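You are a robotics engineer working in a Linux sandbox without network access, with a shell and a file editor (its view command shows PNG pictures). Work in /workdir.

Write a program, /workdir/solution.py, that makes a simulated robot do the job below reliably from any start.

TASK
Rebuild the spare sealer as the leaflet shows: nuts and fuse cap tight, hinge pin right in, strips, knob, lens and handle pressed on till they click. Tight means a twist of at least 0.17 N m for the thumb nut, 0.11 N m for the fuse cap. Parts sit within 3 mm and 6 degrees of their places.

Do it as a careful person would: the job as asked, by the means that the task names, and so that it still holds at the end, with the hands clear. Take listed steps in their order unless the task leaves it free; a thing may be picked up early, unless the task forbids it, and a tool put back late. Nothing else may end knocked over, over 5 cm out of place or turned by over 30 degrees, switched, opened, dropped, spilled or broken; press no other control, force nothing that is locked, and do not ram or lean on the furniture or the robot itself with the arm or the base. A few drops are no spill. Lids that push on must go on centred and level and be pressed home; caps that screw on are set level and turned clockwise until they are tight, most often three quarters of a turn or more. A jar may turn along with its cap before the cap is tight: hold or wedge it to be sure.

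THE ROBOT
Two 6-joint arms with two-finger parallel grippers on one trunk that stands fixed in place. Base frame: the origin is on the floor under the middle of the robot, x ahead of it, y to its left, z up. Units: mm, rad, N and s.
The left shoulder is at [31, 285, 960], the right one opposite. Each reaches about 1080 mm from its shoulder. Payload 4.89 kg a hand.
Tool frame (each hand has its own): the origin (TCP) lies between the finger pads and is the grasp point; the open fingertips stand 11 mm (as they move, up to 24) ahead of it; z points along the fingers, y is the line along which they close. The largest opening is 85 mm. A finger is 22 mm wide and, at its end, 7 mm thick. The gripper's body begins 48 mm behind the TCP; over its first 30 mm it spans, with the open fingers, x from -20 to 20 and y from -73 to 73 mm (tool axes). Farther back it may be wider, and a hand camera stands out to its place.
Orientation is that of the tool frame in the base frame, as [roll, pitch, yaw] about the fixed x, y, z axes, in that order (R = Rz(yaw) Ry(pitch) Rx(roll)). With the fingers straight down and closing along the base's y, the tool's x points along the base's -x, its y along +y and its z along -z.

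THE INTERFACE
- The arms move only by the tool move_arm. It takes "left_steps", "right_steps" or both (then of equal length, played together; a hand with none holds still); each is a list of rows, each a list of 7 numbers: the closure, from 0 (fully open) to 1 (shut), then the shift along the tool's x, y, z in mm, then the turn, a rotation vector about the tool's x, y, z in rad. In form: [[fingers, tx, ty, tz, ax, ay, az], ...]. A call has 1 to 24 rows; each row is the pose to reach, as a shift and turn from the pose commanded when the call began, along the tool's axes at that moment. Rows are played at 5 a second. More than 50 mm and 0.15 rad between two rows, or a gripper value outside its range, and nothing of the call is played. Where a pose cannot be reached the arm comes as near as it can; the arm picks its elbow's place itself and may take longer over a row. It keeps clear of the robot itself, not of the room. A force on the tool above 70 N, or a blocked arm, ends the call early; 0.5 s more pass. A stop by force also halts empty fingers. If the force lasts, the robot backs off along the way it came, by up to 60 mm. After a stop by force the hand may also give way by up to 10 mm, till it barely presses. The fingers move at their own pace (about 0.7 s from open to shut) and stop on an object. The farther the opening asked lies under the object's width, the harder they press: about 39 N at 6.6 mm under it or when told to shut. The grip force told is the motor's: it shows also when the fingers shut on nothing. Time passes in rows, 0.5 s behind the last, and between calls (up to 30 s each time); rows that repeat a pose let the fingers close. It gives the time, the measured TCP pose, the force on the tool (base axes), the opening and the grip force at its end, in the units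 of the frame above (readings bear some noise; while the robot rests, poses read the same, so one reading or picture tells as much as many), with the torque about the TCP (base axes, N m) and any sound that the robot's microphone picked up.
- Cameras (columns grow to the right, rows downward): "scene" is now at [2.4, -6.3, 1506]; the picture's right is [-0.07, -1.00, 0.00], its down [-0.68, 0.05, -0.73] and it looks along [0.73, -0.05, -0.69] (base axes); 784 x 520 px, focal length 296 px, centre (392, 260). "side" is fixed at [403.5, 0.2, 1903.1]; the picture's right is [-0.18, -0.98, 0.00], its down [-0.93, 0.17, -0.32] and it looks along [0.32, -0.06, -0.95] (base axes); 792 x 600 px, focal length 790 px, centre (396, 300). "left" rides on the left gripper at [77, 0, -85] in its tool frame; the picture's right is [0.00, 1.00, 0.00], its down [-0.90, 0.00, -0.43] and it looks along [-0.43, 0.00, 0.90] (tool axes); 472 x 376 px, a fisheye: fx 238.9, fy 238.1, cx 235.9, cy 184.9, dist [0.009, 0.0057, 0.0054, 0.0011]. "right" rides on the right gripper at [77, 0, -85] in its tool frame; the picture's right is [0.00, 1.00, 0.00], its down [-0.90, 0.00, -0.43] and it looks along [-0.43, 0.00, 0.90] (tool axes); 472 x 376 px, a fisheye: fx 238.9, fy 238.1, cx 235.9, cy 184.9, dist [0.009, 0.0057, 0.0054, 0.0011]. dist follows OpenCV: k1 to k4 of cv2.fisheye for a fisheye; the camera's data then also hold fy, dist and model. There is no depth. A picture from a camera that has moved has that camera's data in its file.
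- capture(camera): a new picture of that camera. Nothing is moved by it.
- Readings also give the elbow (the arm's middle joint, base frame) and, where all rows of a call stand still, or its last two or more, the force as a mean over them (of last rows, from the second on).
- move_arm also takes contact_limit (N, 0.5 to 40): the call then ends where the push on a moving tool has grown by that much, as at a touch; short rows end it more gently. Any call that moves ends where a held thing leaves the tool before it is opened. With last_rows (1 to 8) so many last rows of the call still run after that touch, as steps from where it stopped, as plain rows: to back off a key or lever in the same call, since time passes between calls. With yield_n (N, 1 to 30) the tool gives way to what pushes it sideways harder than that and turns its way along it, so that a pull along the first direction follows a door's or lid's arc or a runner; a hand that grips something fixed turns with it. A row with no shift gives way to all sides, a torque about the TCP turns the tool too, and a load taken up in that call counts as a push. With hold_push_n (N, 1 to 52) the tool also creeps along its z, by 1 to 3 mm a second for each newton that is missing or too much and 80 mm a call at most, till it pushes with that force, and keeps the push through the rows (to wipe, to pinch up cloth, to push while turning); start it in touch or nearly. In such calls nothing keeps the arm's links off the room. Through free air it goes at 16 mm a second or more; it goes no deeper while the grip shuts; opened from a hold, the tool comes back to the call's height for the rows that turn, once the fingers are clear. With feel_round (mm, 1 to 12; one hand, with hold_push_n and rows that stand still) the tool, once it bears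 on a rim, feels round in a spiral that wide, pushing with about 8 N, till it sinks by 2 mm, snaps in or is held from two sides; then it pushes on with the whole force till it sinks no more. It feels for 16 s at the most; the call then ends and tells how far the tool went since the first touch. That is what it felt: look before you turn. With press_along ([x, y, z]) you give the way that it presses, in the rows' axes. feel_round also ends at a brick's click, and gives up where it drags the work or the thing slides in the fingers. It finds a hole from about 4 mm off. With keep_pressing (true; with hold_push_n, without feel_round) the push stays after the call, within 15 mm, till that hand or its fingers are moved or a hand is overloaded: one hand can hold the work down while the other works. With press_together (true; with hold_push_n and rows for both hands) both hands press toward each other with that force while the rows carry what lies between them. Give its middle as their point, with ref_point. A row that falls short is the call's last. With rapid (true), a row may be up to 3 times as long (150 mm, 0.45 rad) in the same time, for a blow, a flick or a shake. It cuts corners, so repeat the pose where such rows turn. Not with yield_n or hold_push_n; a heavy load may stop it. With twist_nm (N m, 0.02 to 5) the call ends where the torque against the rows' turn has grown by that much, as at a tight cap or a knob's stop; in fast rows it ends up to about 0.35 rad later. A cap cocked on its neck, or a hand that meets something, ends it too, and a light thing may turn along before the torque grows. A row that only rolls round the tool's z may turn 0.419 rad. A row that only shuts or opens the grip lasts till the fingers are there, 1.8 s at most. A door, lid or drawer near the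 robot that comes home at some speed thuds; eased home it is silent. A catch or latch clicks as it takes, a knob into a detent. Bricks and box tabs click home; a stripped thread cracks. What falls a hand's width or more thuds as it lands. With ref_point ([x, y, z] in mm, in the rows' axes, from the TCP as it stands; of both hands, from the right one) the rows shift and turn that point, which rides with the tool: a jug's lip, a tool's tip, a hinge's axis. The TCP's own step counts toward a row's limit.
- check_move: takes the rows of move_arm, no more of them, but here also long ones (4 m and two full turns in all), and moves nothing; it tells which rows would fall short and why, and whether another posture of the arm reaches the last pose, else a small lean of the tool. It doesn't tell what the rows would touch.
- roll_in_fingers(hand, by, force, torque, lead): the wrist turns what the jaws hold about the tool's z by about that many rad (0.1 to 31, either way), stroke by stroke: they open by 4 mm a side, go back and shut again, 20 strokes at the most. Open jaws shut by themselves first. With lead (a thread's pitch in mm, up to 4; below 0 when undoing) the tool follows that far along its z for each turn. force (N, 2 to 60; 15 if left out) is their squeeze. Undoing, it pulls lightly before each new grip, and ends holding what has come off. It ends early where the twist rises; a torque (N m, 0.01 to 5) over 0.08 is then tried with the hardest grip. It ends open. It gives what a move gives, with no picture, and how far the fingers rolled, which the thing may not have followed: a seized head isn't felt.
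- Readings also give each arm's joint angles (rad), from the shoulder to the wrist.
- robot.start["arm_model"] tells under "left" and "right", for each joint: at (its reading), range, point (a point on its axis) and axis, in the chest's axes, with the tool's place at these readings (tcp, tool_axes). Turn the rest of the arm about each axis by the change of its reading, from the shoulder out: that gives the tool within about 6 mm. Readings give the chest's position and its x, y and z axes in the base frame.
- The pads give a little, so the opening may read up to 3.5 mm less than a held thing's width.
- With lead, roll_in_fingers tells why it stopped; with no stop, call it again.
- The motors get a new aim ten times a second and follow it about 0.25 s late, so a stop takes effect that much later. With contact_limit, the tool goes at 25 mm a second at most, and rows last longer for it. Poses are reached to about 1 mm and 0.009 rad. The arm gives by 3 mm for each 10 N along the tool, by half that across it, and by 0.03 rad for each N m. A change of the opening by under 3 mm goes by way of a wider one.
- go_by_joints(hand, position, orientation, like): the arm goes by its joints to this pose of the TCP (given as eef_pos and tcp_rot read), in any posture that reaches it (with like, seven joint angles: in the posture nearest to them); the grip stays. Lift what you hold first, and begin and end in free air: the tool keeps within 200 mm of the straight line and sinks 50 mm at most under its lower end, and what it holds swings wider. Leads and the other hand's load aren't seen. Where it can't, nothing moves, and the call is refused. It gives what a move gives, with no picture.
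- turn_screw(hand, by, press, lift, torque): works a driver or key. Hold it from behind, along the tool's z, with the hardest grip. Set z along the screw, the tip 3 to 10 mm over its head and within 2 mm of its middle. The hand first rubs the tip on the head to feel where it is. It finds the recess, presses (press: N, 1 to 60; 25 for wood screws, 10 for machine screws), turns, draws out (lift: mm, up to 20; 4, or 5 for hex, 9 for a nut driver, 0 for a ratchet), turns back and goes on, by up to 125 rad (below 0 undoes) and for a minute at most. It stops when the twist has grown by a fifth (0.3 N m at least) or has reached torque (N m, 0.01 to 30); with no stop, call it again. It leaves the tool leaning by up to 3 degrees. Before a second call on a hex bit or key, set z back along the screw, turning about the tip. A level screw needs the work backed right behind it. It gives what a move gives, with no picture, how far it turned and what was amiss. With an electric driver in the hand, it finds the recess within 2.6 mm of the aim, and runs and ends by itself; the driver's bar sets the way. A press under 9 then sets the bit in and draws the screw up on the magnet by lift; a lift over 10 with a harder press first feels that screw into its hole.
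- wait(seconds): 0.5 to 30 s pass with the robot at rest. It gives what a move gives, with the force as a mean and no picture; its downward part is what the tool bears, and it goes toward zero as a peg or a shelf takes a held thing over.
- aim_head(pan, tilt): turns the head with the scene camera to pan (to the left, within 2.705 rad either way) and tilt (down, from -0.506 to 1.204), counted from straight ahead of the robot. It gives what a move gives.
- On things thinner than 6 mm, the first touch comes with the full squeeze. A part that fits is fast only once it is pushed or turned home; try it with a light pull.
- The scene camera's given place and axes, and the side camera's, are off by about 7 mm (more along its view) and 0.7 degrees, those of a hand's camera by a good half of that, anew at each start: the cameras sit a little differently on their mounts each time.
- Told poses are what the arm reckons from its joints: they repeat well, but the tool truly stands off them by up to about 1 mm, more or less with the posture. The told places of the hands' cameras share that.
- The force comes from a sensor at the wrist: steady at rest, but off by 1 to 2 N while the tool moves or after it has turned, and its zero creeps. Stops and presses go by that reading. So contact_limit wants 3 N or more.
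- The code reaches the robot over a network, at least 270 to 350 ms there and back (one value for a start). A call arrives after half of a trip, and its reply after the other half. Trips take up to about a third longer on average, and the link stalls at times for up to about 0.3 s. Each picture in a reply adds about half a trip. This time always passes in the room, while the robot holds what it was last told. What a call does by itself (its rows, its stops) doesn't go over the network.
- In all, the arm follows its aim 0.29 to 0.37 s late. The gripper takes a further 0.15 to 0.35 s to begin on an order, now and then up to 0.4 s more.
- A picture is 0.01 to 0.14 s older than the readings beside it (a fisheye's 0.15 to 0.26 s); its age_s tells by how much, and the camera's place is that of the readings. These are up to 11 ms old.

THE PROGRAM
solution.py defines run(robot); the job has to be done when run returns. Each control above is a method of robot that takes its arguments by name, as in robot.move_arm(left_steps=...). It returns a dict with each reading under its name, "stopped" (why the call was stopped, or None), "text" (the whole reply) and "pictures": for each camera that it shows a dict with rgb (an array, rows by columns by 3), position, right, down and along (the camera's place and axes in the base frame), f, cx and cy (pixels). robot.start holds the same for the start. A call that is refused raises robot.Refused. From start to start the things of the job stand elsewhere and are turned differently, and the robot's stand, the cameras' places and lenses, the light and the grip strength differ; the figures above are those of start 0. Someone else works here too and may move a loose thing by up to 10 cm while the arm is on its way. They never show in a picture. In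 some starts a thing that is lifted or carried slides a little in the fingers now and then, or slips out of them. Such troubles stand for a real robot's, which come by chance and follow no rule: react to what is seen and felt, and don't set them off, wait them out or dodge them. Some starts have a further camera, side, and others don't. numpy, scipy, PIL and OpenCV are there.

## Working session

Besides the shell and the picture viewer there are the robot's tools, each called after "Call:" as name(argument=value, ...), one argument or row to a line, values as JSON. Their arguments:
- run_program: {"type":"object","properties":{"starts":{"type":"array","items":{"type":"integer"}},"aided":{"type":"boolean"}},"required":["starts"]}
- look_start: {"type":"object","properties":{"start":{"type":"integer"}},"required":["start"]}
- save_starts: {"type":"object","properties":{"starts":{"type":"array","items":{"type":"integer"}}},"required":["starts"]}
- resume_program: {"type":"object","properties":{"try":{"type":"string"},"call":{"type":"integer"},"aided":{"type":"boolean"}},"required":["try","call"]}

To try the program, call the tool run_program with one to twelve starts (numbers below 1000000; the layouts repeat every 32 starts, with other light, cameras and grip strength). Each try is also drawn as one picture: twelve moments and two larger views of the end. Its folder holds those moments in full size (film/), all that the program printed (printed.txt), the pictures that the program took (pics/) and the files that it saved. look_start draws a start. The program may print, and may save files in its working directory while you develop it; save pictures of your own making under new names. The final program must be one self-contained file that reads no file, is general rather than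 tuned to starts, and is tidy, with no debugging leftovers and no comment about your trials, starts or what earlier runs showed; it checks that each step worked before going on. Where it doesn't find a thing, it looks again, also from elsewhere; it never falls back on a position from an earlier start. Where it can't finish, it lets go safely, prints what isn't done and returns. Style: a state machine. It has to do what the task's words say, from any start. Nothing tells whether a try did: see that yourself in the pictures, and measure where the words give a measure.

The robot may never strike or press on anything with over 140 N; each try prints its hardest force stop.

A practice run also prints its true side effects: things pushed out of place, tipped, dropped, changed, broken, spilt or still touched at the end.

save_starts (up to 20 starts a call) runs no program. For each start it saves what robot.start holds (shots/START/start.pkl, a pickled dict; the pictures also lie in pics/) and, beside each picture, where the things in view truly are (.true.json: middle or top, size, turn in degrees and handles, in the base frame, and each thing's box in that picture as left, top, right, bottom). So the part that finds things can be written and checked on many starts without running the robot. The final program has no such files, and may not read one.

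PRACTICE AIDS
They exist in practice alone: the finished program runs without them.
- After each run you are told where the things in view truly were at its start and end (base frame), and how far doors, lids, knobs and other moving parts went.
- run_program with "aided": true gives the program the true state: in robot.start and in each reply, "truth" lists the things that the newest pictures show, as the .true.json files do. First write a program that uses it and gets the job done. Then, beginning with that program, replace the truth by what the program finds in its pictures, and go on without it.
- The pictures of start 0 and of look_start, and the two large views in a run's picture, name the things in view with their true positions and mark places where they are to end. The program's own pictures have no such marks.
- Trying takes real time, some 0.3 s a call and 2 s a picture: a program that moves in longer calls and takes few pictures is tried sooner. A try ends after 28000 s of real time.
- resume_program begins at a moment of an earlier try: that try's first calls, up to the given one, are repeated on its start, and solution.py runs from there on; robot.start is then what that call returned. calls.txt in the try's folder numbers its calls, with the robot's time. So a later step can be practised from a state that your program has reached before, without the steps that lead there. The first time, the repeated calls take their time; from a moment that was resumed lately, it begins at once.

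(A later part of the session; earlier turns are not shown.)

```bash
cd /workdir && ls -la . dev runs v | head -120 && cat dev/p1_shapes.py
```

```text
.:
total 36
drwxr-xr-x  8 agent agent 4096 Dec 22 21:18 .
drwxr-xr-x 22 root  root  4096 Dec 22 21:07 ..
drwxr-xr-x  3 agent agent 4096 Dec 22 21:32 dev
drwxr-xr-x  2 agent agent 4096 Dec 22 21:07 pics
drwxr-xr-x 10 agent agent 4096 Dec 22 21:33 runs
drwxr-xr-x 34 agent agent 4096 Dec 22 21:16 shots
-rw-r--r--  1 agent agent 2219 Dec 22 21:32 solution.py
drwxr-xr-x  3 agent agent 4096 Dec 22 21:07 start0
drwxr-xr-x  2 agent agent 4096 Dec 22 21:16 v

dev:
total 40
drwxr-xr-x 3 agent agent 4096 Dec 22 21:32 .
drwxr-xr-x 8 agent agent 4096 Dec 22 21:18 ..
drwxr-xr-x 2 agent agent 4096 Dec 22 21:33 __pycache__
-rw-r--r-- 1 agent agent 4761 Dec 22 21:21 meas.py
-rw-r--r-- 1 agent agent 5849 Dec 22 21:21 p1_shapes.py
-rw-r--r-- 1 agent agent  876 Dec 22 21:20 sheet.py
-rw-r--r-- 1 agent agent 4849 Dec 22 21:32 x.py

runs:
total 40
drwxr-xr-x 10 agent agent 4096 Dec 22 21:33 .
drwxr-xr-x  8 agent agent 4096 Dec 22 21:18 ..
drwxr-xr-x  4 agent agent 4096 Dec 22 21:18 003_start0
drwxr-xr-x  4 agent agent 4096 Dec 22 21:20 004_start0
drwxr-xr-x  4 agent agent 4096 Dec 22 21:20 004_start2
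drwxr-xr-x  4 agent agent 4096 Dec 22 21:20 004_start5
drwxr-xr-x  4 agent agent 4096 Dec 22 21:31 005_start2
drwxr-xr-x  4 agent agent 4096 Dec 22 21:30 005_start34
drwxr-xr-x  4 agent agent 4096 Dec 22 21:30 005_start66
drwxr-xr-x  4 agent agent 4096 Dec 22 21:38 006_start6

v:
total 29068
drwxr-xr-x 2 agent agent    4096 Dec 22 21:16 .
drwxr-xr-x 8 agent agent    4096 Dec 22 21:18 ..
-rw-r--r-- 1 agent agent 2090686 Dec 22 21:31 a.png
-rw-r--r-- 1 agent agent 3239943 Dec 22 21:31 b.png
-rw-r--r-- 1 agent agent 3837956 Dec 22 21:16 lay0.png
-rw-r--r-- 1 agent agent 3583864 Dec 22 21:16 lay1.png
-rw-r--r-- 1 agent agent 2844190 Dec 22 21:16 lay2.png
-rw-r--r-- 1 agent agent 2801934 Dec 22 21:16 lay3.png
-rw-r--r-- 1 agent agent 2961869 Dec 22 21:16 lay4.png
-rw-r--r-- 1 agent agent 2866680 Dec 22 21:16 lay5.png
-rw-r--r-- 1 agent agent 2683037 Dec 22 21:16 lay6.png
-rw-r--r-- 1 agent agent 2821415 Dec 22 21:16 lay7.png
import cv2
import numpy as np
from scipy.spatial.transform import Rotation

cv2.setNumThreads(1)

# --------------------------------------------------------------------------
# Poses: 4 x 4 matrices, mm and rad
# --------------------------------------------------------------------------
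X, Y, Z = np.eye(3)
DEG = np.pi / 180


def turn(vector):
    return cv2.Rodrigues(np.asarray(vector, float))[0]


def turn_vector(R):
    return Rotation.from_matrix(R).as_rotvec()


def pose(p=(0, 0, 0), R=None):
    T = np.eye(4)
    T[:3, 3] = p
    if R is not None:
        T[:3, :3] = R
    return T


def flat(x, y, z, yaw=0.0):
    return pose((x, y, z), turn(Z * yaw))


def inverse(T):
    return pose(-T[:3, :3].T @ T[:3, 3], T[:3, :3].T)


def apply(T, points):
    return np.asarray(points) @ T[:3, :3].T + T[:3, 3]


def shifted(T, shift):
    return pose(T[:3, 3] + shift, T[:3, :3])


def about(point, vector):
    """The motion that turns by a rotation vector about a point."""
    R = turn(vector)
    return pose(point - R @ point, R)


def yaw_of(T):
    return np.arctan2(T[1, 0], T[0, 0])


def wrap(angle):
    return (angle + np.pi) % (2 * np.pi) - np.pi


def norm(v):
    return np.sqrt(np.sum(np.square(v), axis=-1))


def unit(v):
    return v / np.maximum(norm(v), 1e-9)[..., None]


# --------------------------------------------------------------------------
# Shapes made of boxes and cylinders
# --------------------------------------------------------------------------
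class Solid:
    """A box, or a cylinder along its own z. A solid of no colour only adds its outline."""

    def __init__(self, T, half, is_round, colour):
        self.T, self.half, self.is_round, self.colour = T, np.array(half, float), is_round, colour

    def edges(self):
        """Points on the sharp edges, and the edges' directions there."""
        points, ways = [], []
        if self.is_round:
            a = np.linspace(0, 2 * np.pi, int(np.clip(3 * self.half[0], 12, 32)), endpoint=False)
            ring = np.c_[np.cos(a), np.sin(a), 0 * a]
            for z in {-self.half[2], self.half[2]}:
                points.append(ring * self.half[0] + Z * z)
                ways.append(np.cross(Z, ring))
        else:
            for i, way in enumerate(np.eye(3)):
                n = int(min(self.half[i] / 1.4, 8 + self.half[i] / 5))
                along = ((np.arange(n) + 1) / (n + 1) * 2 - 1)[:, None] * way
                for a, b in ((1, 1), (1, -1), (-1, 1), (-1, -1)):
                    points.append((along + np.roll((0, a, b), i)) * self.half)
                    ways.append(np.tile(way, (n, 1)))
        return apply(self.T, np.vstack(points)), np.vstack(ways) @ self.T[:3, :3].T

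    def flanks(self, eye):
        """Points on the two lines that bound a cylinder as seen from the eye."""
        e = apply(inverse(self.T), eye)
        r, n = self.half[0], int(min(self.half[2] / 1.2, 14))
        spread = np.arccos(min(r / max(norm(e[:2]), 1e-6), 1))
        a = np.repeat(np.arctan2(e[1], e[0]) + np.array([-spread, spread]), n)
        z = np.tile(((np.arange(n) + 1) / (n + 1) * 2 - 1) * self.half[2], 2)
        return apply(self.T, np.c_[r * np.cos(a), r * np.sin(a), z]), np.tile(self.T[:3, 2], (2 * n, 1))


def box(x, y, z, colour):
    """A box from three spans; a single number is a width about zero."""
    spans = np.array([(-s / 2, s / 2) if np.isscalar(s) else sorted(s) for s in (x, y, z)])
    return Solid(pose(spans.mean(1)), np.ptp(spans, axis=1) / 2, False, colour)


def rod(diameter, span, colour, at=(0, 0, 0), axis=Z):
    """A cylinder over a span along an axis through a point."""
    R = turn(np.cross(Z, axis) * np.pi / 2)
    return Solid(pose(np.array(at) + axis * np.mean(span), R),
                 (diameter / 2, diameter / 2, abs(span[1] - span[0]) / 2), True, colour)


class Shape:
    def __init__(self, *solids):
        self.solids = solids
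        self.R = np.array([s.T[:3, :3] for s in solids])
        self.centre = np.array([s.T[:3, 3] for s in solids])
        self.half = np.array([s.half for s in solids])
        self.is_round = np.array([s.is_round for s in solids])
        self.sharp = None

    def moved(self, T):
        return [Solid(T @ s.T, s.half, s.is_round, s.colour) for s in self.solids]

    def cast(self, eye, rays, grow=0.0):
        """For each solid and ray: the multiple of the ray at which it enters (inf: it misses)."""
        o = np.einsum('kij,ki->kj', self.R, eye - self.centre)[:, None].astype(np.float32)
        d = rays.astype(np.float32) @ self.R.astype(np.float32) + np.float32(1e-9)
        half = np.maximum(self.half + grow, 0.01)[:, None].astype(np.float32)
        mid, span = -o / d, half / np.abs(d)
        k = self.is_round
        if k.any():
            dd = d[k, :, 0] ** 2 + d[k, :, 1] ** 2
            miss = (o[k, :, 0] * d[k, :, 1] - o[k, :, 1] * d[k, :, 0]) ** 2 / dd
            chord = (half[k, :, 0] ** 2 - miss) / dd
            mid[k, :, 0] = mid[k, :, 1] = -(o[k, :, 0] * d[k, :, 0] + o[k, :, 1] * d[k, :, 1]) / dd
            span[k, :, 0] = span[k, :, 1] = np.sign(chord) * np.sqrt(np.abs(chord))
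        a, b = mid - span, mid + span
        enter = np.maximum(np.maximum(a[..., 0], a[..., 1]), a[..., 2])
        leave = np.minimum(np.minimum(b[..., 0], b[..., 1]), b[..., 2])
        return np.where((enter <= leave) & (enter > 0), enter, np.inf)

    def outline(self, eye):
        """The edge points that the eye sees, and the edges' directions."""
        if self.sharp is None:
            self.sharp = [s.edges() for s in self.solids]
        pieces = self.sharp + [s.flanks(eye) for s in self.solids if s.is_round]
        points, ways = (np.vstack(p) for p in zip(*pieces))
        seen = self.cast(eye, points - eye, -0.15).min(0) > 1 - 0.3 / norm(points - eye)
        return points[seen], ways[seen]
```

```bash
cd /workdir && cat dev/x.py && cat dev/meas.py && cat dev/sheet.py
```

```text
"""exploration helpers"""
import numpy as np, time, pickle
from scipy.spatial.transform import Rotation as Ro
np.set_printoptions(precision=2,suppress=True,linewidth=160)
def rot(axis,a): 
    return Ro.from_rotvec(np.eye(3)['xyz'.index(axis)]*a).as_matrix()
def pose(p=(0,0,0),R=np.eye(3)):
    T=np.eye(4);T[:3,:3]=R;T[:3,3]=p;return T
inv=np.linalg.inv
DOWN=np.diag([-1.,1,-1])
def tool(p,yaw=0,pitch=0,roll=0):
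    """pitch>0: fingers point away from camera side (camera goes under)"""
    return pose(p,rot('z',np.radians(yaw))@rot('x',np.radians(roll))@rot('y',-np.radians(pitch))@DOWN)
R0=np.array([[-1.,0,0],[0,0,1],[0,1,0]])
M=np.diag([1.,-1,1])
def ik(hand,T):
    R,p=T[:3,:3],T[:3,3]
    if hand=='left': R,p=M@R@M,M@p
    W=p-242*R[:,2]-[60,-420,960]
    r=np.hypot(*W[:2]); q1=np.arctan2(W[1],W[0])-np.arcsin(134/r)
    Rp=rot('z',-q1)@R; z=Rp[:,2]
    q5=np.arccos(z[1]); phi=np.arctan2(-z[0],-z[2])
    a=np.sqrt(r*r-134**2)-100*np.cos(phi); b=W[2]+100*np.sin(phi)
    d=np.hypot(a,b)
    c=(d*d-425**2-392**2)/(2*425*392)
    q3=np.arccos(np.clip(c,-1,1)); q2=np.arctan2(a,b)-np.arctan2(392*np.sin(q3),425+392*np.cos(q3))
    Q=rot('x',q5)@rot('y',-phi)@Rp@R0.T
    q6=np.arctan2(Q[0,2],Q[0,0])
    return np.array([q1,q2,q3,q2+q3-phi,q5,q6]),817-d
class Arm:
    def __init__(s,robot,hand):
        s.r=robot;s.h=hand;s.grip=0.;s.upd(robot.start)
    def upd(s,r):
        s.last=r
        s.T=pose(r[s.h+'_eef_pos'],Ro.from_euler('xyz',r[s.h+'_tcp_rot']).as_matrix())
        s.gap=r[s.h+'_finger_gap']; return r
    def rows(s,Ts,step=45,ang=0.14,grip=None):
        if grip is not None: s.grip=grip
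        out=[];A=s.T;I=inv(s.T)
        for B in Ts:
            rv=Ro.from_matrix(A[:3,:3].T@B[:3,:3]).as_rotvec()
            n=max(1,int(np.ceil(max(np.linalg.norm(B[:3,3]-A[:3,3])/step,np.linalg.norm(rv)/ang))))
            for i in range(1,n+1):
                X=I@pose(A[:3,3]+(B[:3,3]-A[:3,3])*i/n,A[:3,:3]@Ro.from_rotvec(rv*i/n).as_matrix())
                out.append([s.grip,*X[:3,3],*Ro.from_matrix(X[:3,:3]).as_rotvec()])
            A=B
        return [[float(v) for v in r] for r in out]
    def move(s,T,step=45,ang=0.12,grip=None,**kw):
        while True:
            rows=s.rows([T],step,ang,grip)
            r=s.upd(s.r.move_arm(**{s.h+'_steps':rows[:24]},**kw))
            if r['stopped'] or len(rows)<=24: return r
    def fast(s,T,**kw): return s.move(T,60,0.3,rapid=True,**kw)
    def raw(s,rows,**kw):
        s.grip=rows[-1][0]
        return s.upd(s.r.move_arm(**{s.h+'_steps':[[float(v) for v in r] for r in rows]},**kw))
    def jaw(s,gap,n=1): return s.raw([[1-gap/85,0,0,0,0,0,0]]*n)
    def snap(s,tag='',cam=None):
        r=s.r.capture(camera=cam or s.h); p=r['pictures'][cam or s.h]
        p=dict(p,T=s.T,gap=s.gap,hand=s.h,truth=r.get('truth'))
        pickle.dump(p,open(f'{tag}.pkl','wb')); return p
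    def say(s,tag=''):
        r=s.last;h=s.h
        ex=[l for l in r['text'].split('\n') if not l.startswith(('left_','right_','chest','head','time','left joints','right joints'))]
        print(tag,'t',r['time'],r[h+'_eef_pos'],r[h+'_tcp_rot'],'F',r[h+'_force'],'gap',r[h+'_finger_gap'],r[h+'_grasp_force'],*[e.replace('the force on the tool changed by as much as was asked','TOUCH').split('; the commanded')[0].replace('(right hand)','').replace('(left hand)','') for e in ex])
import os,sys
def up(T,dz,dx=0,dy=0): return pose(T[:3,3]+[dx,dy,dz],T[:3,:3])
def tip(p,yaw=0,pitch=0,back=24):
    T=tool(p,yaw,pitch); return pose(T[:3,3]-back*T[:3,2],T[:3,:3])
def go(a,T,z=900,grip=None):
    if a.T[2,3]<z-5: a.move(up(a.T,z-a.T[2,3]),30)
    a.move(up(T,max(0,z-T[2,3])),grip=grip); a.move(T,30)
def pick(a,T,w,tag):
    go(a,up(T,45),grip=1-(w+14)/85); a.move(T,10,contact_limit=10); a.say(tag+' down'); a.jaw(0); a.say(tag+' shut'); a.move(up(T,50),15); a.snap(tag+'_held')
def things(r,name): return sorted([t for t in r['truth'] if t['name']==name],key=lambda t:t['centre'][0])
def tr(a,name):
    r=a.r.capture(camera='side'); print('   TRUE',name,[(t['centre'],t['yaw'],t['tilt']) for t in things(r,name)])
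def along(a,v=(0,0,-1)): return [float(x) for x in a.T[:3,:3].T@np.array(v,float)]
def seat(a,T,clear,tag,force=10,press=False):
    go(a,up(T,clear+5)); a.move(up(T,clear+3)); a.snap(tag+'_over'); a.say(tag+' over'); print('  goal',T[:3,3])
    a.move(up(T,-3),4,contact_limit=4); a.say(tag+' lowered')
    if a.T[2,3]>T[2,3]+2.5 and not press:
        a.raw([[1,0,0,0,0,0,0]]*2,hold_push_n=force,feel_round=3,press_along=along(a)); a.say(tag+' felt')
    if press:
        a.raw([[1,0,0,0,0,0,0]]*10,hold_push_n=force,press_along=along(a)); a.say(tag+' pressed')
    a.snap(tag+'_in')
def drop(a,w,tag,name=None):
    a.jaw(w+8); a.move(up(a.T,50),15); a.snap(tag+'_left')
    if name: tr(a,name)
def number(): return int(os.getcwd().split('start')[-1].split('_')[0])
import sys; sys.path.insert(0,'/workdir/dev')
from p1_shapes import *
import pickle,glob,json
from sheet import sheet
np.set_printoptions(precision=2,suppress=True,linewidth=170)
class View:
    def __init__(s,p):
        s.p=p; s.rgb=p['rgb']; s.img=cv2.GaussianBlur(np.sqrt(s.rgb.astype('f4')*255),(0,0),0.6)
        R=Rotation.from_matrix(np.c_[p['right'],p['down'],p['along']]).as_matrix()
        s.told=pose(p['position'],R); s.C=s.told
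    def project(s,P,C=None):
        q=apply(inverse(s.C if C is None else C),P); r=np.maximum(norm(q[...,:2]),1e-9); t=np.arctan2(r,q[...,2]); p=s.p
        td=t*np.polyval([*p['dist'][::-1],1],t*t)
        return q[...,:2]*(td/r)[...,None]*[p['f'],p['fy']]+[p['cx']+OFF,p['cy']+OFF]
    def sample(s,uv,img=None):
        return cv2.remap(s.img if img is None else img,uv[...,0].astype('f4'),uv[...,1].astype('f4'),cv2.INTER_LINEAR)
OFF=0.
def search(v,P,W,rad):
    uv=v.project(P); t=unit(v.project(P+W*0.2)-uv); n=t[:,::-1]*[1,-1]
    ok=v.sample(uv[None],v.free)[0]>0.99
    s=np.arange(-rad-1,rad+1.01,0.5)
    g=uv[:,None]+s[None,:,None]*n[:,None]
    prof=sum(v.sample(g+k*t[:,None]) for k in (-1,0,1))/3
    G=norm(prof[:,2:]-prof[:,:-2]); s=s[1:-1]
    peak=(G[:,1:-1]>=G[:,2:])&(G[:,1:-1]>G[:,:-2])
    sc=peak*np.sqrt(G[:,1:-1])*np.exp(-0.5*(s[1:-1]/rad*1.3)**2)
    j=sc.argmax(1)+1; i=np.arange(len(j))
    a,b,c=G[i,j-1],G[i,j],G[i,j+1]
    off=s[j]+0.25*(a-c)/np.minimum(a-2*b+c,-1e-6)
    ok&=(sc.max(1)>0)&(b>3)
    return ok,uv+off[:,None]*n,n,np.minimum(b/15,1)
def D(x): return pose(x[:3],turn(np.array(x[3:6])/100))
def load(run,hand,idx):
    fs=sorted(glob.glob(f'/workdir/runs/{run}/{hand}??.pkl')); vs=[View(pickle.load(open(f,'rb'))) for f in fs]
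    br=np.median([v.rgb.max(2) for v in vs],0); free=cv2.erode((br>np.median(br[50:200,100:380])*0.7).astype('f4'),np.ones((11,11)),borderValue=0)
    for v in vs: v.free=free; v.key=(run,hand)
    return [vs[i] for i in idx]
def adjust(build,dims,free,obs,params,fixed=(),rads=(6,4,3,2,2,1.5),prior=0.3):
    """obs: list of (view, posekey); params: dict key->vec6 ; pose = base[key]@D"""
    keys=[k for k in params if k not in fixed]
    def unpack(x):
        d=dict(dims); d.update(zip(free,x)); pr=dict(params)
        for i,k in enumerate(keys): pr[k]=x[len(free)+6*i:][:6]
        return d,pr
    x=np.r_[[dims[k] for k in free],*[params[k] for k in keys]].astype(float); x0=x.copy()
    pw=np.r_[[prior]*len(free),*[[.02]*6 if isinstance(k,tuple) else [.01,.01,30,30,30,.01] for k in keys]]
    for rad in rads:
        d,pr=unpack(x); sh=build(d); M=[]
        for v,k in obs:
            v.C=v.told@D(pr[v.key]); T=D(pr[k]); eye=apply(inverse(T),v.C[:3,3])
            pts=[];ws=[];ids=[]
            for i,so in enumerate(sh.solids):
                for P,W in [so.edges()]+([so.flanks(eye)] if so.is_round else []): pts.append(P);ws.append(W);ids+=[i]*len(P)
            P=np.vstack(pts);W=np.vstack(ws);ids=np.array(ids)
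            seen=sh.cast(eye,P-eye,-.15).min(0)>1-.3/norm(P-eye); seen&=norm(P-eye)<330
            P,W,ids=P[seen],W[seen],ids[seen]
            if len(P)==0: M.append(None);continue
            ok,uv,n,w=search(v,apply(T,P),W@T[:3,:3].T,rad)
            loc=np.einsum('nij,ni->nj',sh.R[ids],P-sh.centre[ids])/np.maximum(sh.half[ids],1e-6)
            M.append((ids[ok],loc[ok],uv[ok],n[ok],w[ok]))
        def res(x):
            d,pr=unpack(x); sh=build(d); o=[]
            for (v,k),m in zip(obs,M):
                if m is None: continue
                ids,loc,uv,n,w=m
                P=np.einsum('nij,nj->ni',sh.R[ids],loc*sh.half[ids])+sh.centre[ids]
                o.append(((v.project(apply(D(pr[k]),P),v.told@D(pr[v.key]))-uv)*n).sum(1))
            return np.concatenate(o)
        w0=np.concatenate([m[4] for m in M if m]); r=res(x)
        J=np.array([(res(x+e*.05)-r)/.05 for e in np.eye(len(x))]).T; dx=0*x
        for it in range(6):
            rr=r+J@dx; w=w0/(1+(rr/(0.25*rad))**2)
            dx=-np.linalg.solve(J.T@(J*w[:,None])+np.diag(pw**2),J.T@(w*r)+pw**2*(x-x0))
        x=x+dx
    print('n',len(r),'median res',np.median(np.abs(rr)).round(3))
    d,pr=unpack(x); dims.update(d); params.update(pr)
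    for v,k in obs: v.C=v.told@D(pr[v.key])
def draw(v,sh,T,centre=None,r=None,size=400):
    P,W=sh.outline(apply(inverse(T),v.C[:3,3])); uv=v.project(apply(T,P))
    if centre is None: c=(uv.max(0)+uv.min(0))/2; r=r or np.ptp(uv,axis=0).max()/2+8
    else: c=v.project(apply(T,np.array(centre,float)))
    k=size/2/r; A=np.array([[k,0,size/2-k*c[0]],[0,k,size/2-k*c[1]]])
    im=cv2.warpAffine(v.rgb[...,::-1].copy(),A,(size,size),flags=cv2.INTER_CUBIC)
    for q in (uv-c)*k+size/2: cv2.circle(im,tuple(np.round(q*16).astype(int)),14,(0,0,255),-1,cv2.LINE_AA,4)
    return im
import sys,pickle,cv2,numpy as np
def load(f):
    return pickle.load(open(f,'rb'))['rgb'][...,::-1].copy() if f.endswith('pkl') else cv2.imread(f)
def sheet(ims,cols,scale=1,names=None):
    o=[]
    for i,im in enumerate(ims):
        im=cv2.resize(im,None,fx=scale,fy=scale,interpolation=cv2.INTER_CUBIC if scale>=1 else cv2.INTER_AREA)
        if names: cv2.putText(im,names[i],(4,14),0,0.45,(0,255,255),1)
        o.append(im)
    H=max(i.shape[0] for i in o);W=max(i.shape[1] for i in o)
    o=[np.pad(i,((0,H-i.shape[0]),(0,W-i.shape[1]),(0,0))) for i in o]
    while len(o)%cols:o.append(o[0]*0)
    return np.vstack([np.hstack(o[i:i+cols]) for i in range(0,len(o),cols)])
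if __name__=='__main__':
    out,cols,scale,*fs=sys.argv[1:]
    cv2.imwrite(out,sheet([load(f) for f in fs],int(cols),float(scale),[f.replace('runs/','').replace('pics/','')[:-4] for f in fs]))
```

```bash
cd /workdir && cat /tmp/m2.py; echo ------; cat /tmp/m3.py; echo -----; cat /tmp/b.py; ls shots/0 shots/0/pics runs/004_start0 runs/005_start2
```

```text
import sys; sys.path.insert(0,'/workdir/dev')
from meas import *
from types import SimpleNamespace as NS
dims=dict(dx=130,dy=380,H=45,lx=30,sy1=136,sy2=-104,sd=6,sh=31,ui1=117,ui2=-85,uw=3,ug=15.5,ul=11,uh=8,px1=9,px2=51,py1=76,py2=-44,pd=5,ph=8,by=174,bo=24,bi=17,bh=13,
 tx=-36,ty=98,ta=33,tb=45,tw=3,th=12,fx=-38,fy=0,fo=20,fi=11,fh=28,Lx=-38,Ly=-66,Ld=10,Lh=10,cy=-166,cw=44,ci=31,ct=7,ch=50,ew=32,et=4,eh1=20,eh2=30,hz=32,hd=9,hy=-166)
def build(d):
    d=NS(**d);H=d.H;S=[box(d.dx,d.dy,(0,H),0)]
    for y in (d.sy1,d.sy2): S.append(rod(d.sd,(H,H+d.sh),0,(d.lx,y,0)))
    for y,s in ((d.ui1,1),(d.ui2,-1)):
        S.append(box((d.lx-d.ug/2-d.uw,d.lx+d.ug/2+d.uw),(y,y+s*d.uw),(H,H+d.uh),0))
        for t in (1,-1): S.append(box((d.lx+t*d.ug/2,d.lx+t*(d.ug/2+d.uw)),(y+s*d.uw,y-s*d.ul),(H,H+d.uh),0))
    for x in (d.px1,d.px2):
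        for y in (d.py1,d.py2): S.append(rod(d.pd,(H,H+d.ph),0,(x,y,0)))
    S+=[rod(d.bo,(H,H+d.bh),0,(d.lx,d.by,0)),rod(d.bi,(H+d.bh,)*2,0,(d.lx,d.by,0)),rod(d.fo,(H,H+d.fh),0,(d.fx,d.fy,0)),rod(d.fi,(H+d.fh,)*2,0,(d.fx,d.fy,0)),rod(d.Ld,(H,H+d.Lh),0,(d.Lx,d.Ly,0))]
    for t in (1,-1):
        S.append(box((d.tx+t*d.ta/2,d.tx+t*(d.ta/2+d.tw)),(d.ty-d.tb/2-d.tw,d.ty+d.tb/2+d.tw),(H,H+d.th),0))
        S.append(box((d.tx-d.ta/2-d.tw,d.tx+d.ta/2+d.tw),(d.ty+t*d.tb/2,d.ty+t*(d.tb/2+d.tw)),(H,H+d.th),0))
        S.append(box((d.lx+t*d.ci/2,d.lx+t*(d.ci/2+d.ct)),(d.cy-d.cw/2,d.cy+d.cw/2),(H,H+d.ch),0))
        S.append(box((d.lx-d.ci/2,d.lx+d.ci/2),(d.cy+t*d.ew/2,d.cy+t*(d.ew/2+d.et)),(H,H+(d.eh1 if t>0 else d.eh2)),0))
        for e in (0,d.ct): S.append(rod(d.hd,(t*(d.ci/2+e),)*2,0,(d.lx,d.hy,H+d.hz),X))
    S.append(box((d.lx-d.ci/2,d.lx+d.ci/2),(d.cy-d.ew/2,d.cy+d.ew/2),(H,H+d.fl),0))
    return Shape(*S)
obs=[];params={}
for run,y in (('004_start0',-110),('004_start2',-110),('004_start5',-210)):
    params[run]=np.array([870,y,740,0,0,0.])
    for h in 'rl':
        obs+=[(v,run) for v in load(run,h,[0,1,2,3,4,5,6,7,13 if h=='r' else 14])]; params[(run,h)]=np.zeros(6)
d0,params=pickle.load(open('/tmp/m1.pkl','rb'));dims.update(d0)
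dims.update(dx=130,dy=380,sh=35,ta=33,tb=45,tw=3,th=10,cy=-160,cw=40,ci=31,ct=6,ch=56,ew=31,et=3,eh1=30,eh2=48,hz=38,hd=9,hy=-160,fl=22)
free=[k for k in dims if k not in('fy','fx')]
adjust(build,dims,free,obs,params,rads=(3,3,2,2,2,1.5,1.5,1.5))
print({k:round(float(v),1) for k,v in dims.items()}); print(params)
pickle.dump((dims,params),open('/tmp/m2.pkl','wb'))
sh=build(dims)
cv2.imwrite('v/a.png',sheet([draw(obs[i][0],sh,D(params[obs[i][1]]),c,r,400) for i,c,r in [(2,(30,-160,80),60),(5,(30,-160,80),60),(6,(30,-160,80),60),(7,(30,-160,80),60)]],4))
------
import sys; sys.path.insert(0,'/workdir/dev')
from meas import *
from types import SimpleNamespace as NS
_,P0=pickle.load(open('/tmp/m2.pkl','rb'))
runs=['004_start0','004_start2','004_start5']
V={r:load(r,'r',range(14))+load(r,'l',range(15)) for r in runs}
def truth(r,name):
    s=r.split('start')[1]
    al={tuple(t['centre']):t for f in glob.glob(f'shots/{s}/pics/*.true.json') for t in json.load(open(f))['things'] if t['name']==name}
    return [(r,[t['centre'][0],t['centre'][1],t['foot_top_z'][0],0,0,np.radians(t['yaw'])*100]) for t in al.values() if t['tilt']==0]
ims=[cv2.imread('v/a.png')[:,i*400:i*400+400] for i in range(4)]
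def go(name,build,dims,inst=None,fixed=(),show=1,rads=(4,3,3,2,2,1.5),first=(5,3)):
    inst=inst or [i for r in runs for i in truth(r,name)]
    params={k:v for k,v in P0.items() if isinstance(k,tuple)}; fx=list(params); obs=[]
    for j,(r,p) in enumerate(inst):
        params[j]=np.array(p,float); obs+=[(v,j) for v in V[r]]
    b=lambda d:Shape(*build(NS(**d)))
    if first: adjust(b,dims,[],obs,params,fx,rads=first)
    else: fx=list(params)
    adjust(b,dims,[k for k in dims if k not in fixed],obs,params,fx,rads=rads)
    print(name,{k:round(float(v),1) for k,v in dims.items()}); print('   ',*[(params[j]-inst[j][1])[[0,1,5]] for j in range(len(inst))])
    def q(o):
        uv=o[0].project(params[o[1]][:3]); return norm(o[0].C[:3,3]-params[o[1]][:3])+norm(uv-[236,150])*0.7
    for v,j in sorted(obs,key=q)[:show]: ims.append(draw(v,b(dims),D(params[j])))
go('clamp strip',lambda d:[box(d.l,d.w,(0,d.h),0),box(d.fl,d.fw,(d.h,d.H),0)]+[rod(d.d,(d.h,d.h),0,(s*d.x,0,0)) for s in (1,-1)],dict(l=160,w=14,h=7,fl=60,fw=6,H=27,d=6,x=60),show=2)
go('glass cloth cover',lambda d:[box(d.l,d.w,(0,d.h),0),box(d.fl,d.fw,(d.h,d.H),0)]+[rod(d.d,(d.h,d.h),0,(s*d.x,t*d.y,0)) for s in (1,-1) for t in (1,-1)],dict(l=170,w=60,h=1,fl=170,fw=21,H=17,d=6,x=60,y=21))
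go('timer module',lambda d:[box(d.l,(d.y0,d.y1),(0,d.h),0),box(d.rl,(d.ry,d.y0),(d.r0,d.r1),0),rod(d.d,(d.h,d.H),0,(0,d.sy,0))],dict(l=44,y0=-13.5,y1=18.5,h=26,rl=30,ry=-18.5,r0=12,r1=22,d=6,H=35,sy=2.5),show=2)
go('timer knob',lambda d:[rod(d.d,(0,d.h),0),rod(d.d2,(d.h,d.H),0)],dict(d=22,h=17,d2=12,H=18))
go('fuse cap',lambda d:[rod(d.d,(0,d.h),0)],dict(d=28,h=28),show=0)
go('thumb nut',lambda d:[rod(d.d,(0,d.h),0),rod(d.b,(d.h,d.h),0)],dict(d=25,h=13,b=6),show=0)
go('ceramic bush',lambda d:[rod(d.d,(0,d.h),0),rod(d.b,(d.h,d.h),0)],dict(d=18,h=14,b=6),show=0)
go('rubber buffer',lambda d:[rod(d.d,(0,d.h),0)],dict(d=16,h=42),show=0)
go('hinge pin',lambda d:[rod(d.d,(d.a,d.b),0,(0,0,8),Y),rod(d.D,(d.c,d.a),0,(0,0,8),Y)],dict(d=8,D=16,a=-18,b=30.5,c=-30.5))
go('heating element',lambda d:[box(2*d.x-d.D,d.w,(d.z0,d.z0+1),0)]+[so for s in (1,-1) for so in (rod(d.D,(0,d.h),0,(s*d.x,0,0)),rod(d.b,(d.h,d.h),0,(s*d.x,0,0)))],dict(x=120,D=18,w=6,z0=0,h=6,b=6.5))
go('lens',lambda d:[rod(d.d,(0,d.h),0)],dict(d=19,h=16),inst=[('004_start0',[1003,-410,740,0,0,0]),('004_start2',[895,-352,740,0,0,0]),('004_start5',[920,-428,740,0,0,0])],first=(10,8,5,3))
go('handle',lambda d:[box(d.l,d.w,(0,d.h),0)],dict(l=80,w=38,h=24),inst=[('004_start0',[688,258,740,0,0,135]),('004_start2',[755,330,740,0,0,15]),('004_start5',[697,218,740,0,0,145])],first=(12,10,8,5,3))
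go('spare sealer arm',lambda d:[box((d.k0,d.k1),d.kw,(d.kz0,d.kz1),0),box((d.a,d.k0),d.w,(d.z0,d.z1),0),box((d.p0,d.p1),d.pw,(d.pz,d.z0),0)]+[rod(d.d,(d.z1,d.H),0,(x,0,0)) for x in (d.s1,d.s2)]+[rod(d.hd,(s*d.kw/2,)*2,0,(d.hx,0,d.hz),Y) for s in (1,-1)],
   dict(k0=153.5,k1=183.5,kw=30,kz0=10,kz1=42,a=-183.5,w=30,z0=24,z1=42,p0=-85,p1=75,pw=14,pz=0,d=7,H=52,s1=-163,s2=-118,hd=9,hx=168.5,hz=24),show=3)
cv2.imwrite('v/b.png',sheet(ims,4))
-----
import pickle,numpy as np,cv2
def proj(c,P):
    d=P-c['position']; x=d@c['right'];y=d@c['down'];z=d@c['along']
    return c['cx']+c['f']*x/z, c['cy']+c['f']*y/z
ims=[]
import json,glob
rows={}
for s in range(32):
    d=pickle.load(open(f'shots/{s}/start.pkl','rb'))
    c=d['pictures']['side']
    al={(t['name'],tuple(t['centre'])):t for f in glob.glob(f'shots/{s}/pics/*.true.json') for t in json.load(open(f))['things']}
    th=[t for t in al.values() if t['name']=='spare sealer arm']
    x0,y0=th[0]['centre'][:2]; a=np.radians(th[0]['yaw']+90)
    print(s,th[0]['centre'],th[0]['yaw'],len(al),'side',c['position'],c['f'],c['rgb'].shape,'scene',d['pictures']['scene']['f'],d['pictures']['left']['f'],d['pictures']['right']['f'],d['pictures']['right']['cx'],d['head pan, tilt'])
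    for t in al.values():
        dx,dy=t['centre'][0]-x0,t['centre'][1]-y0
        rows.setdefault(t['name'],[]).append((s,round(dx*np.cos(a)+dy*np.sin(a)),round(-dx*np.sin(a)+dy*np.cos(a)),t['centre'][2]-740,round((t['yaw']-np.degrees(a)+180)%360-180),t['tilt']))
    A,B=np.meshgrid(np.arange(480,-90,-1.75),np.arange(560,-560,-1.75),indexing='ij')
    X=x0+A*np.cos(a)-B*np.sin(a);Y=y0+A*np.sin(a)+B*np.cos(a)
    u,v=proj(c,np.stack([X,Y,np.full_like(X,755)],-1))
    im=cv2.remap(c['rgb'],u.astype('f4'),v.astype('f4'),cv2.INTER_CUBIC)
    cv2.putText(im,str(s),(10,30),0,1.0,(255,255,0),2)
    ims.append(im)
a=ims[9:10]+ims[11:22]
cv2.imwrite(f'v/lay0.png',np.vstack([np.hstack(a[3*i:3*i+3]) for i in range(4)])[...,::-1])
a=ims[22:]+ims[:2]
cv2.imwrite(f'v/lay1.png',np.vstack([np.hstack(a[3*i:3*i+3]) for i in range(4)])[...,::-1])
for k in ['hinge pin','insulating bar','heating element']: print(k,rows[k])
for k,r in rows.items():
    r=np.array(r); print(k,len(r),r.min(0)[1:],r.max(0)[1:])
runs/004_start0:
calls.txt
film
film.png
l00.pkl
l01.pkl
l02.pkl
l03.pkl
l04.pkl
l05.pkl
l06.pkl
l07.pkl
l08.pkl
l09.pkl
l10.pkl
l11.pkl
l12.pkl
l13.pkl
l14.pkl
pics
printed.txt
r00.pkl
r01.pkl
r02.pkl
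r03.pkl
r04.pkl
r05.pkl
r06.pkl
r07.pkl
r08.pkl
r09.pkl
r10.pkl
r11.pkl
r12.pkl
r13.pkl
solution.py

runs/005_start2:
bar_held.pkl
bar_in.pkl
bar_left.pkl
bar_over.pkl
bush2_held.pkl
bush2_in.pkl
bush2_left.pkl
bush2_over.pkl
bush_held.pkl
bush_in.pkl
bush_left.pkl
bush_over.pkl
calls.txt
el_held.pkl
el_in.pkl
el_left.pkl
el_over.pkl
film
film.png
log.txt
nut_held.pkl
nut_in.pkl
nut_left.pkl
nut_over.pkl
pics
printed.txt
solution.py

shots/0:
pics
start.pkl

shots/0/pics:
000_left.json
000_left.png
000_left.true.json
000_right.json
000_right.png
000_right.true.json
000_scene.json
000_scene.png
000_scene.true.json
000_side.json
000_side.png
000_side.true.json
```

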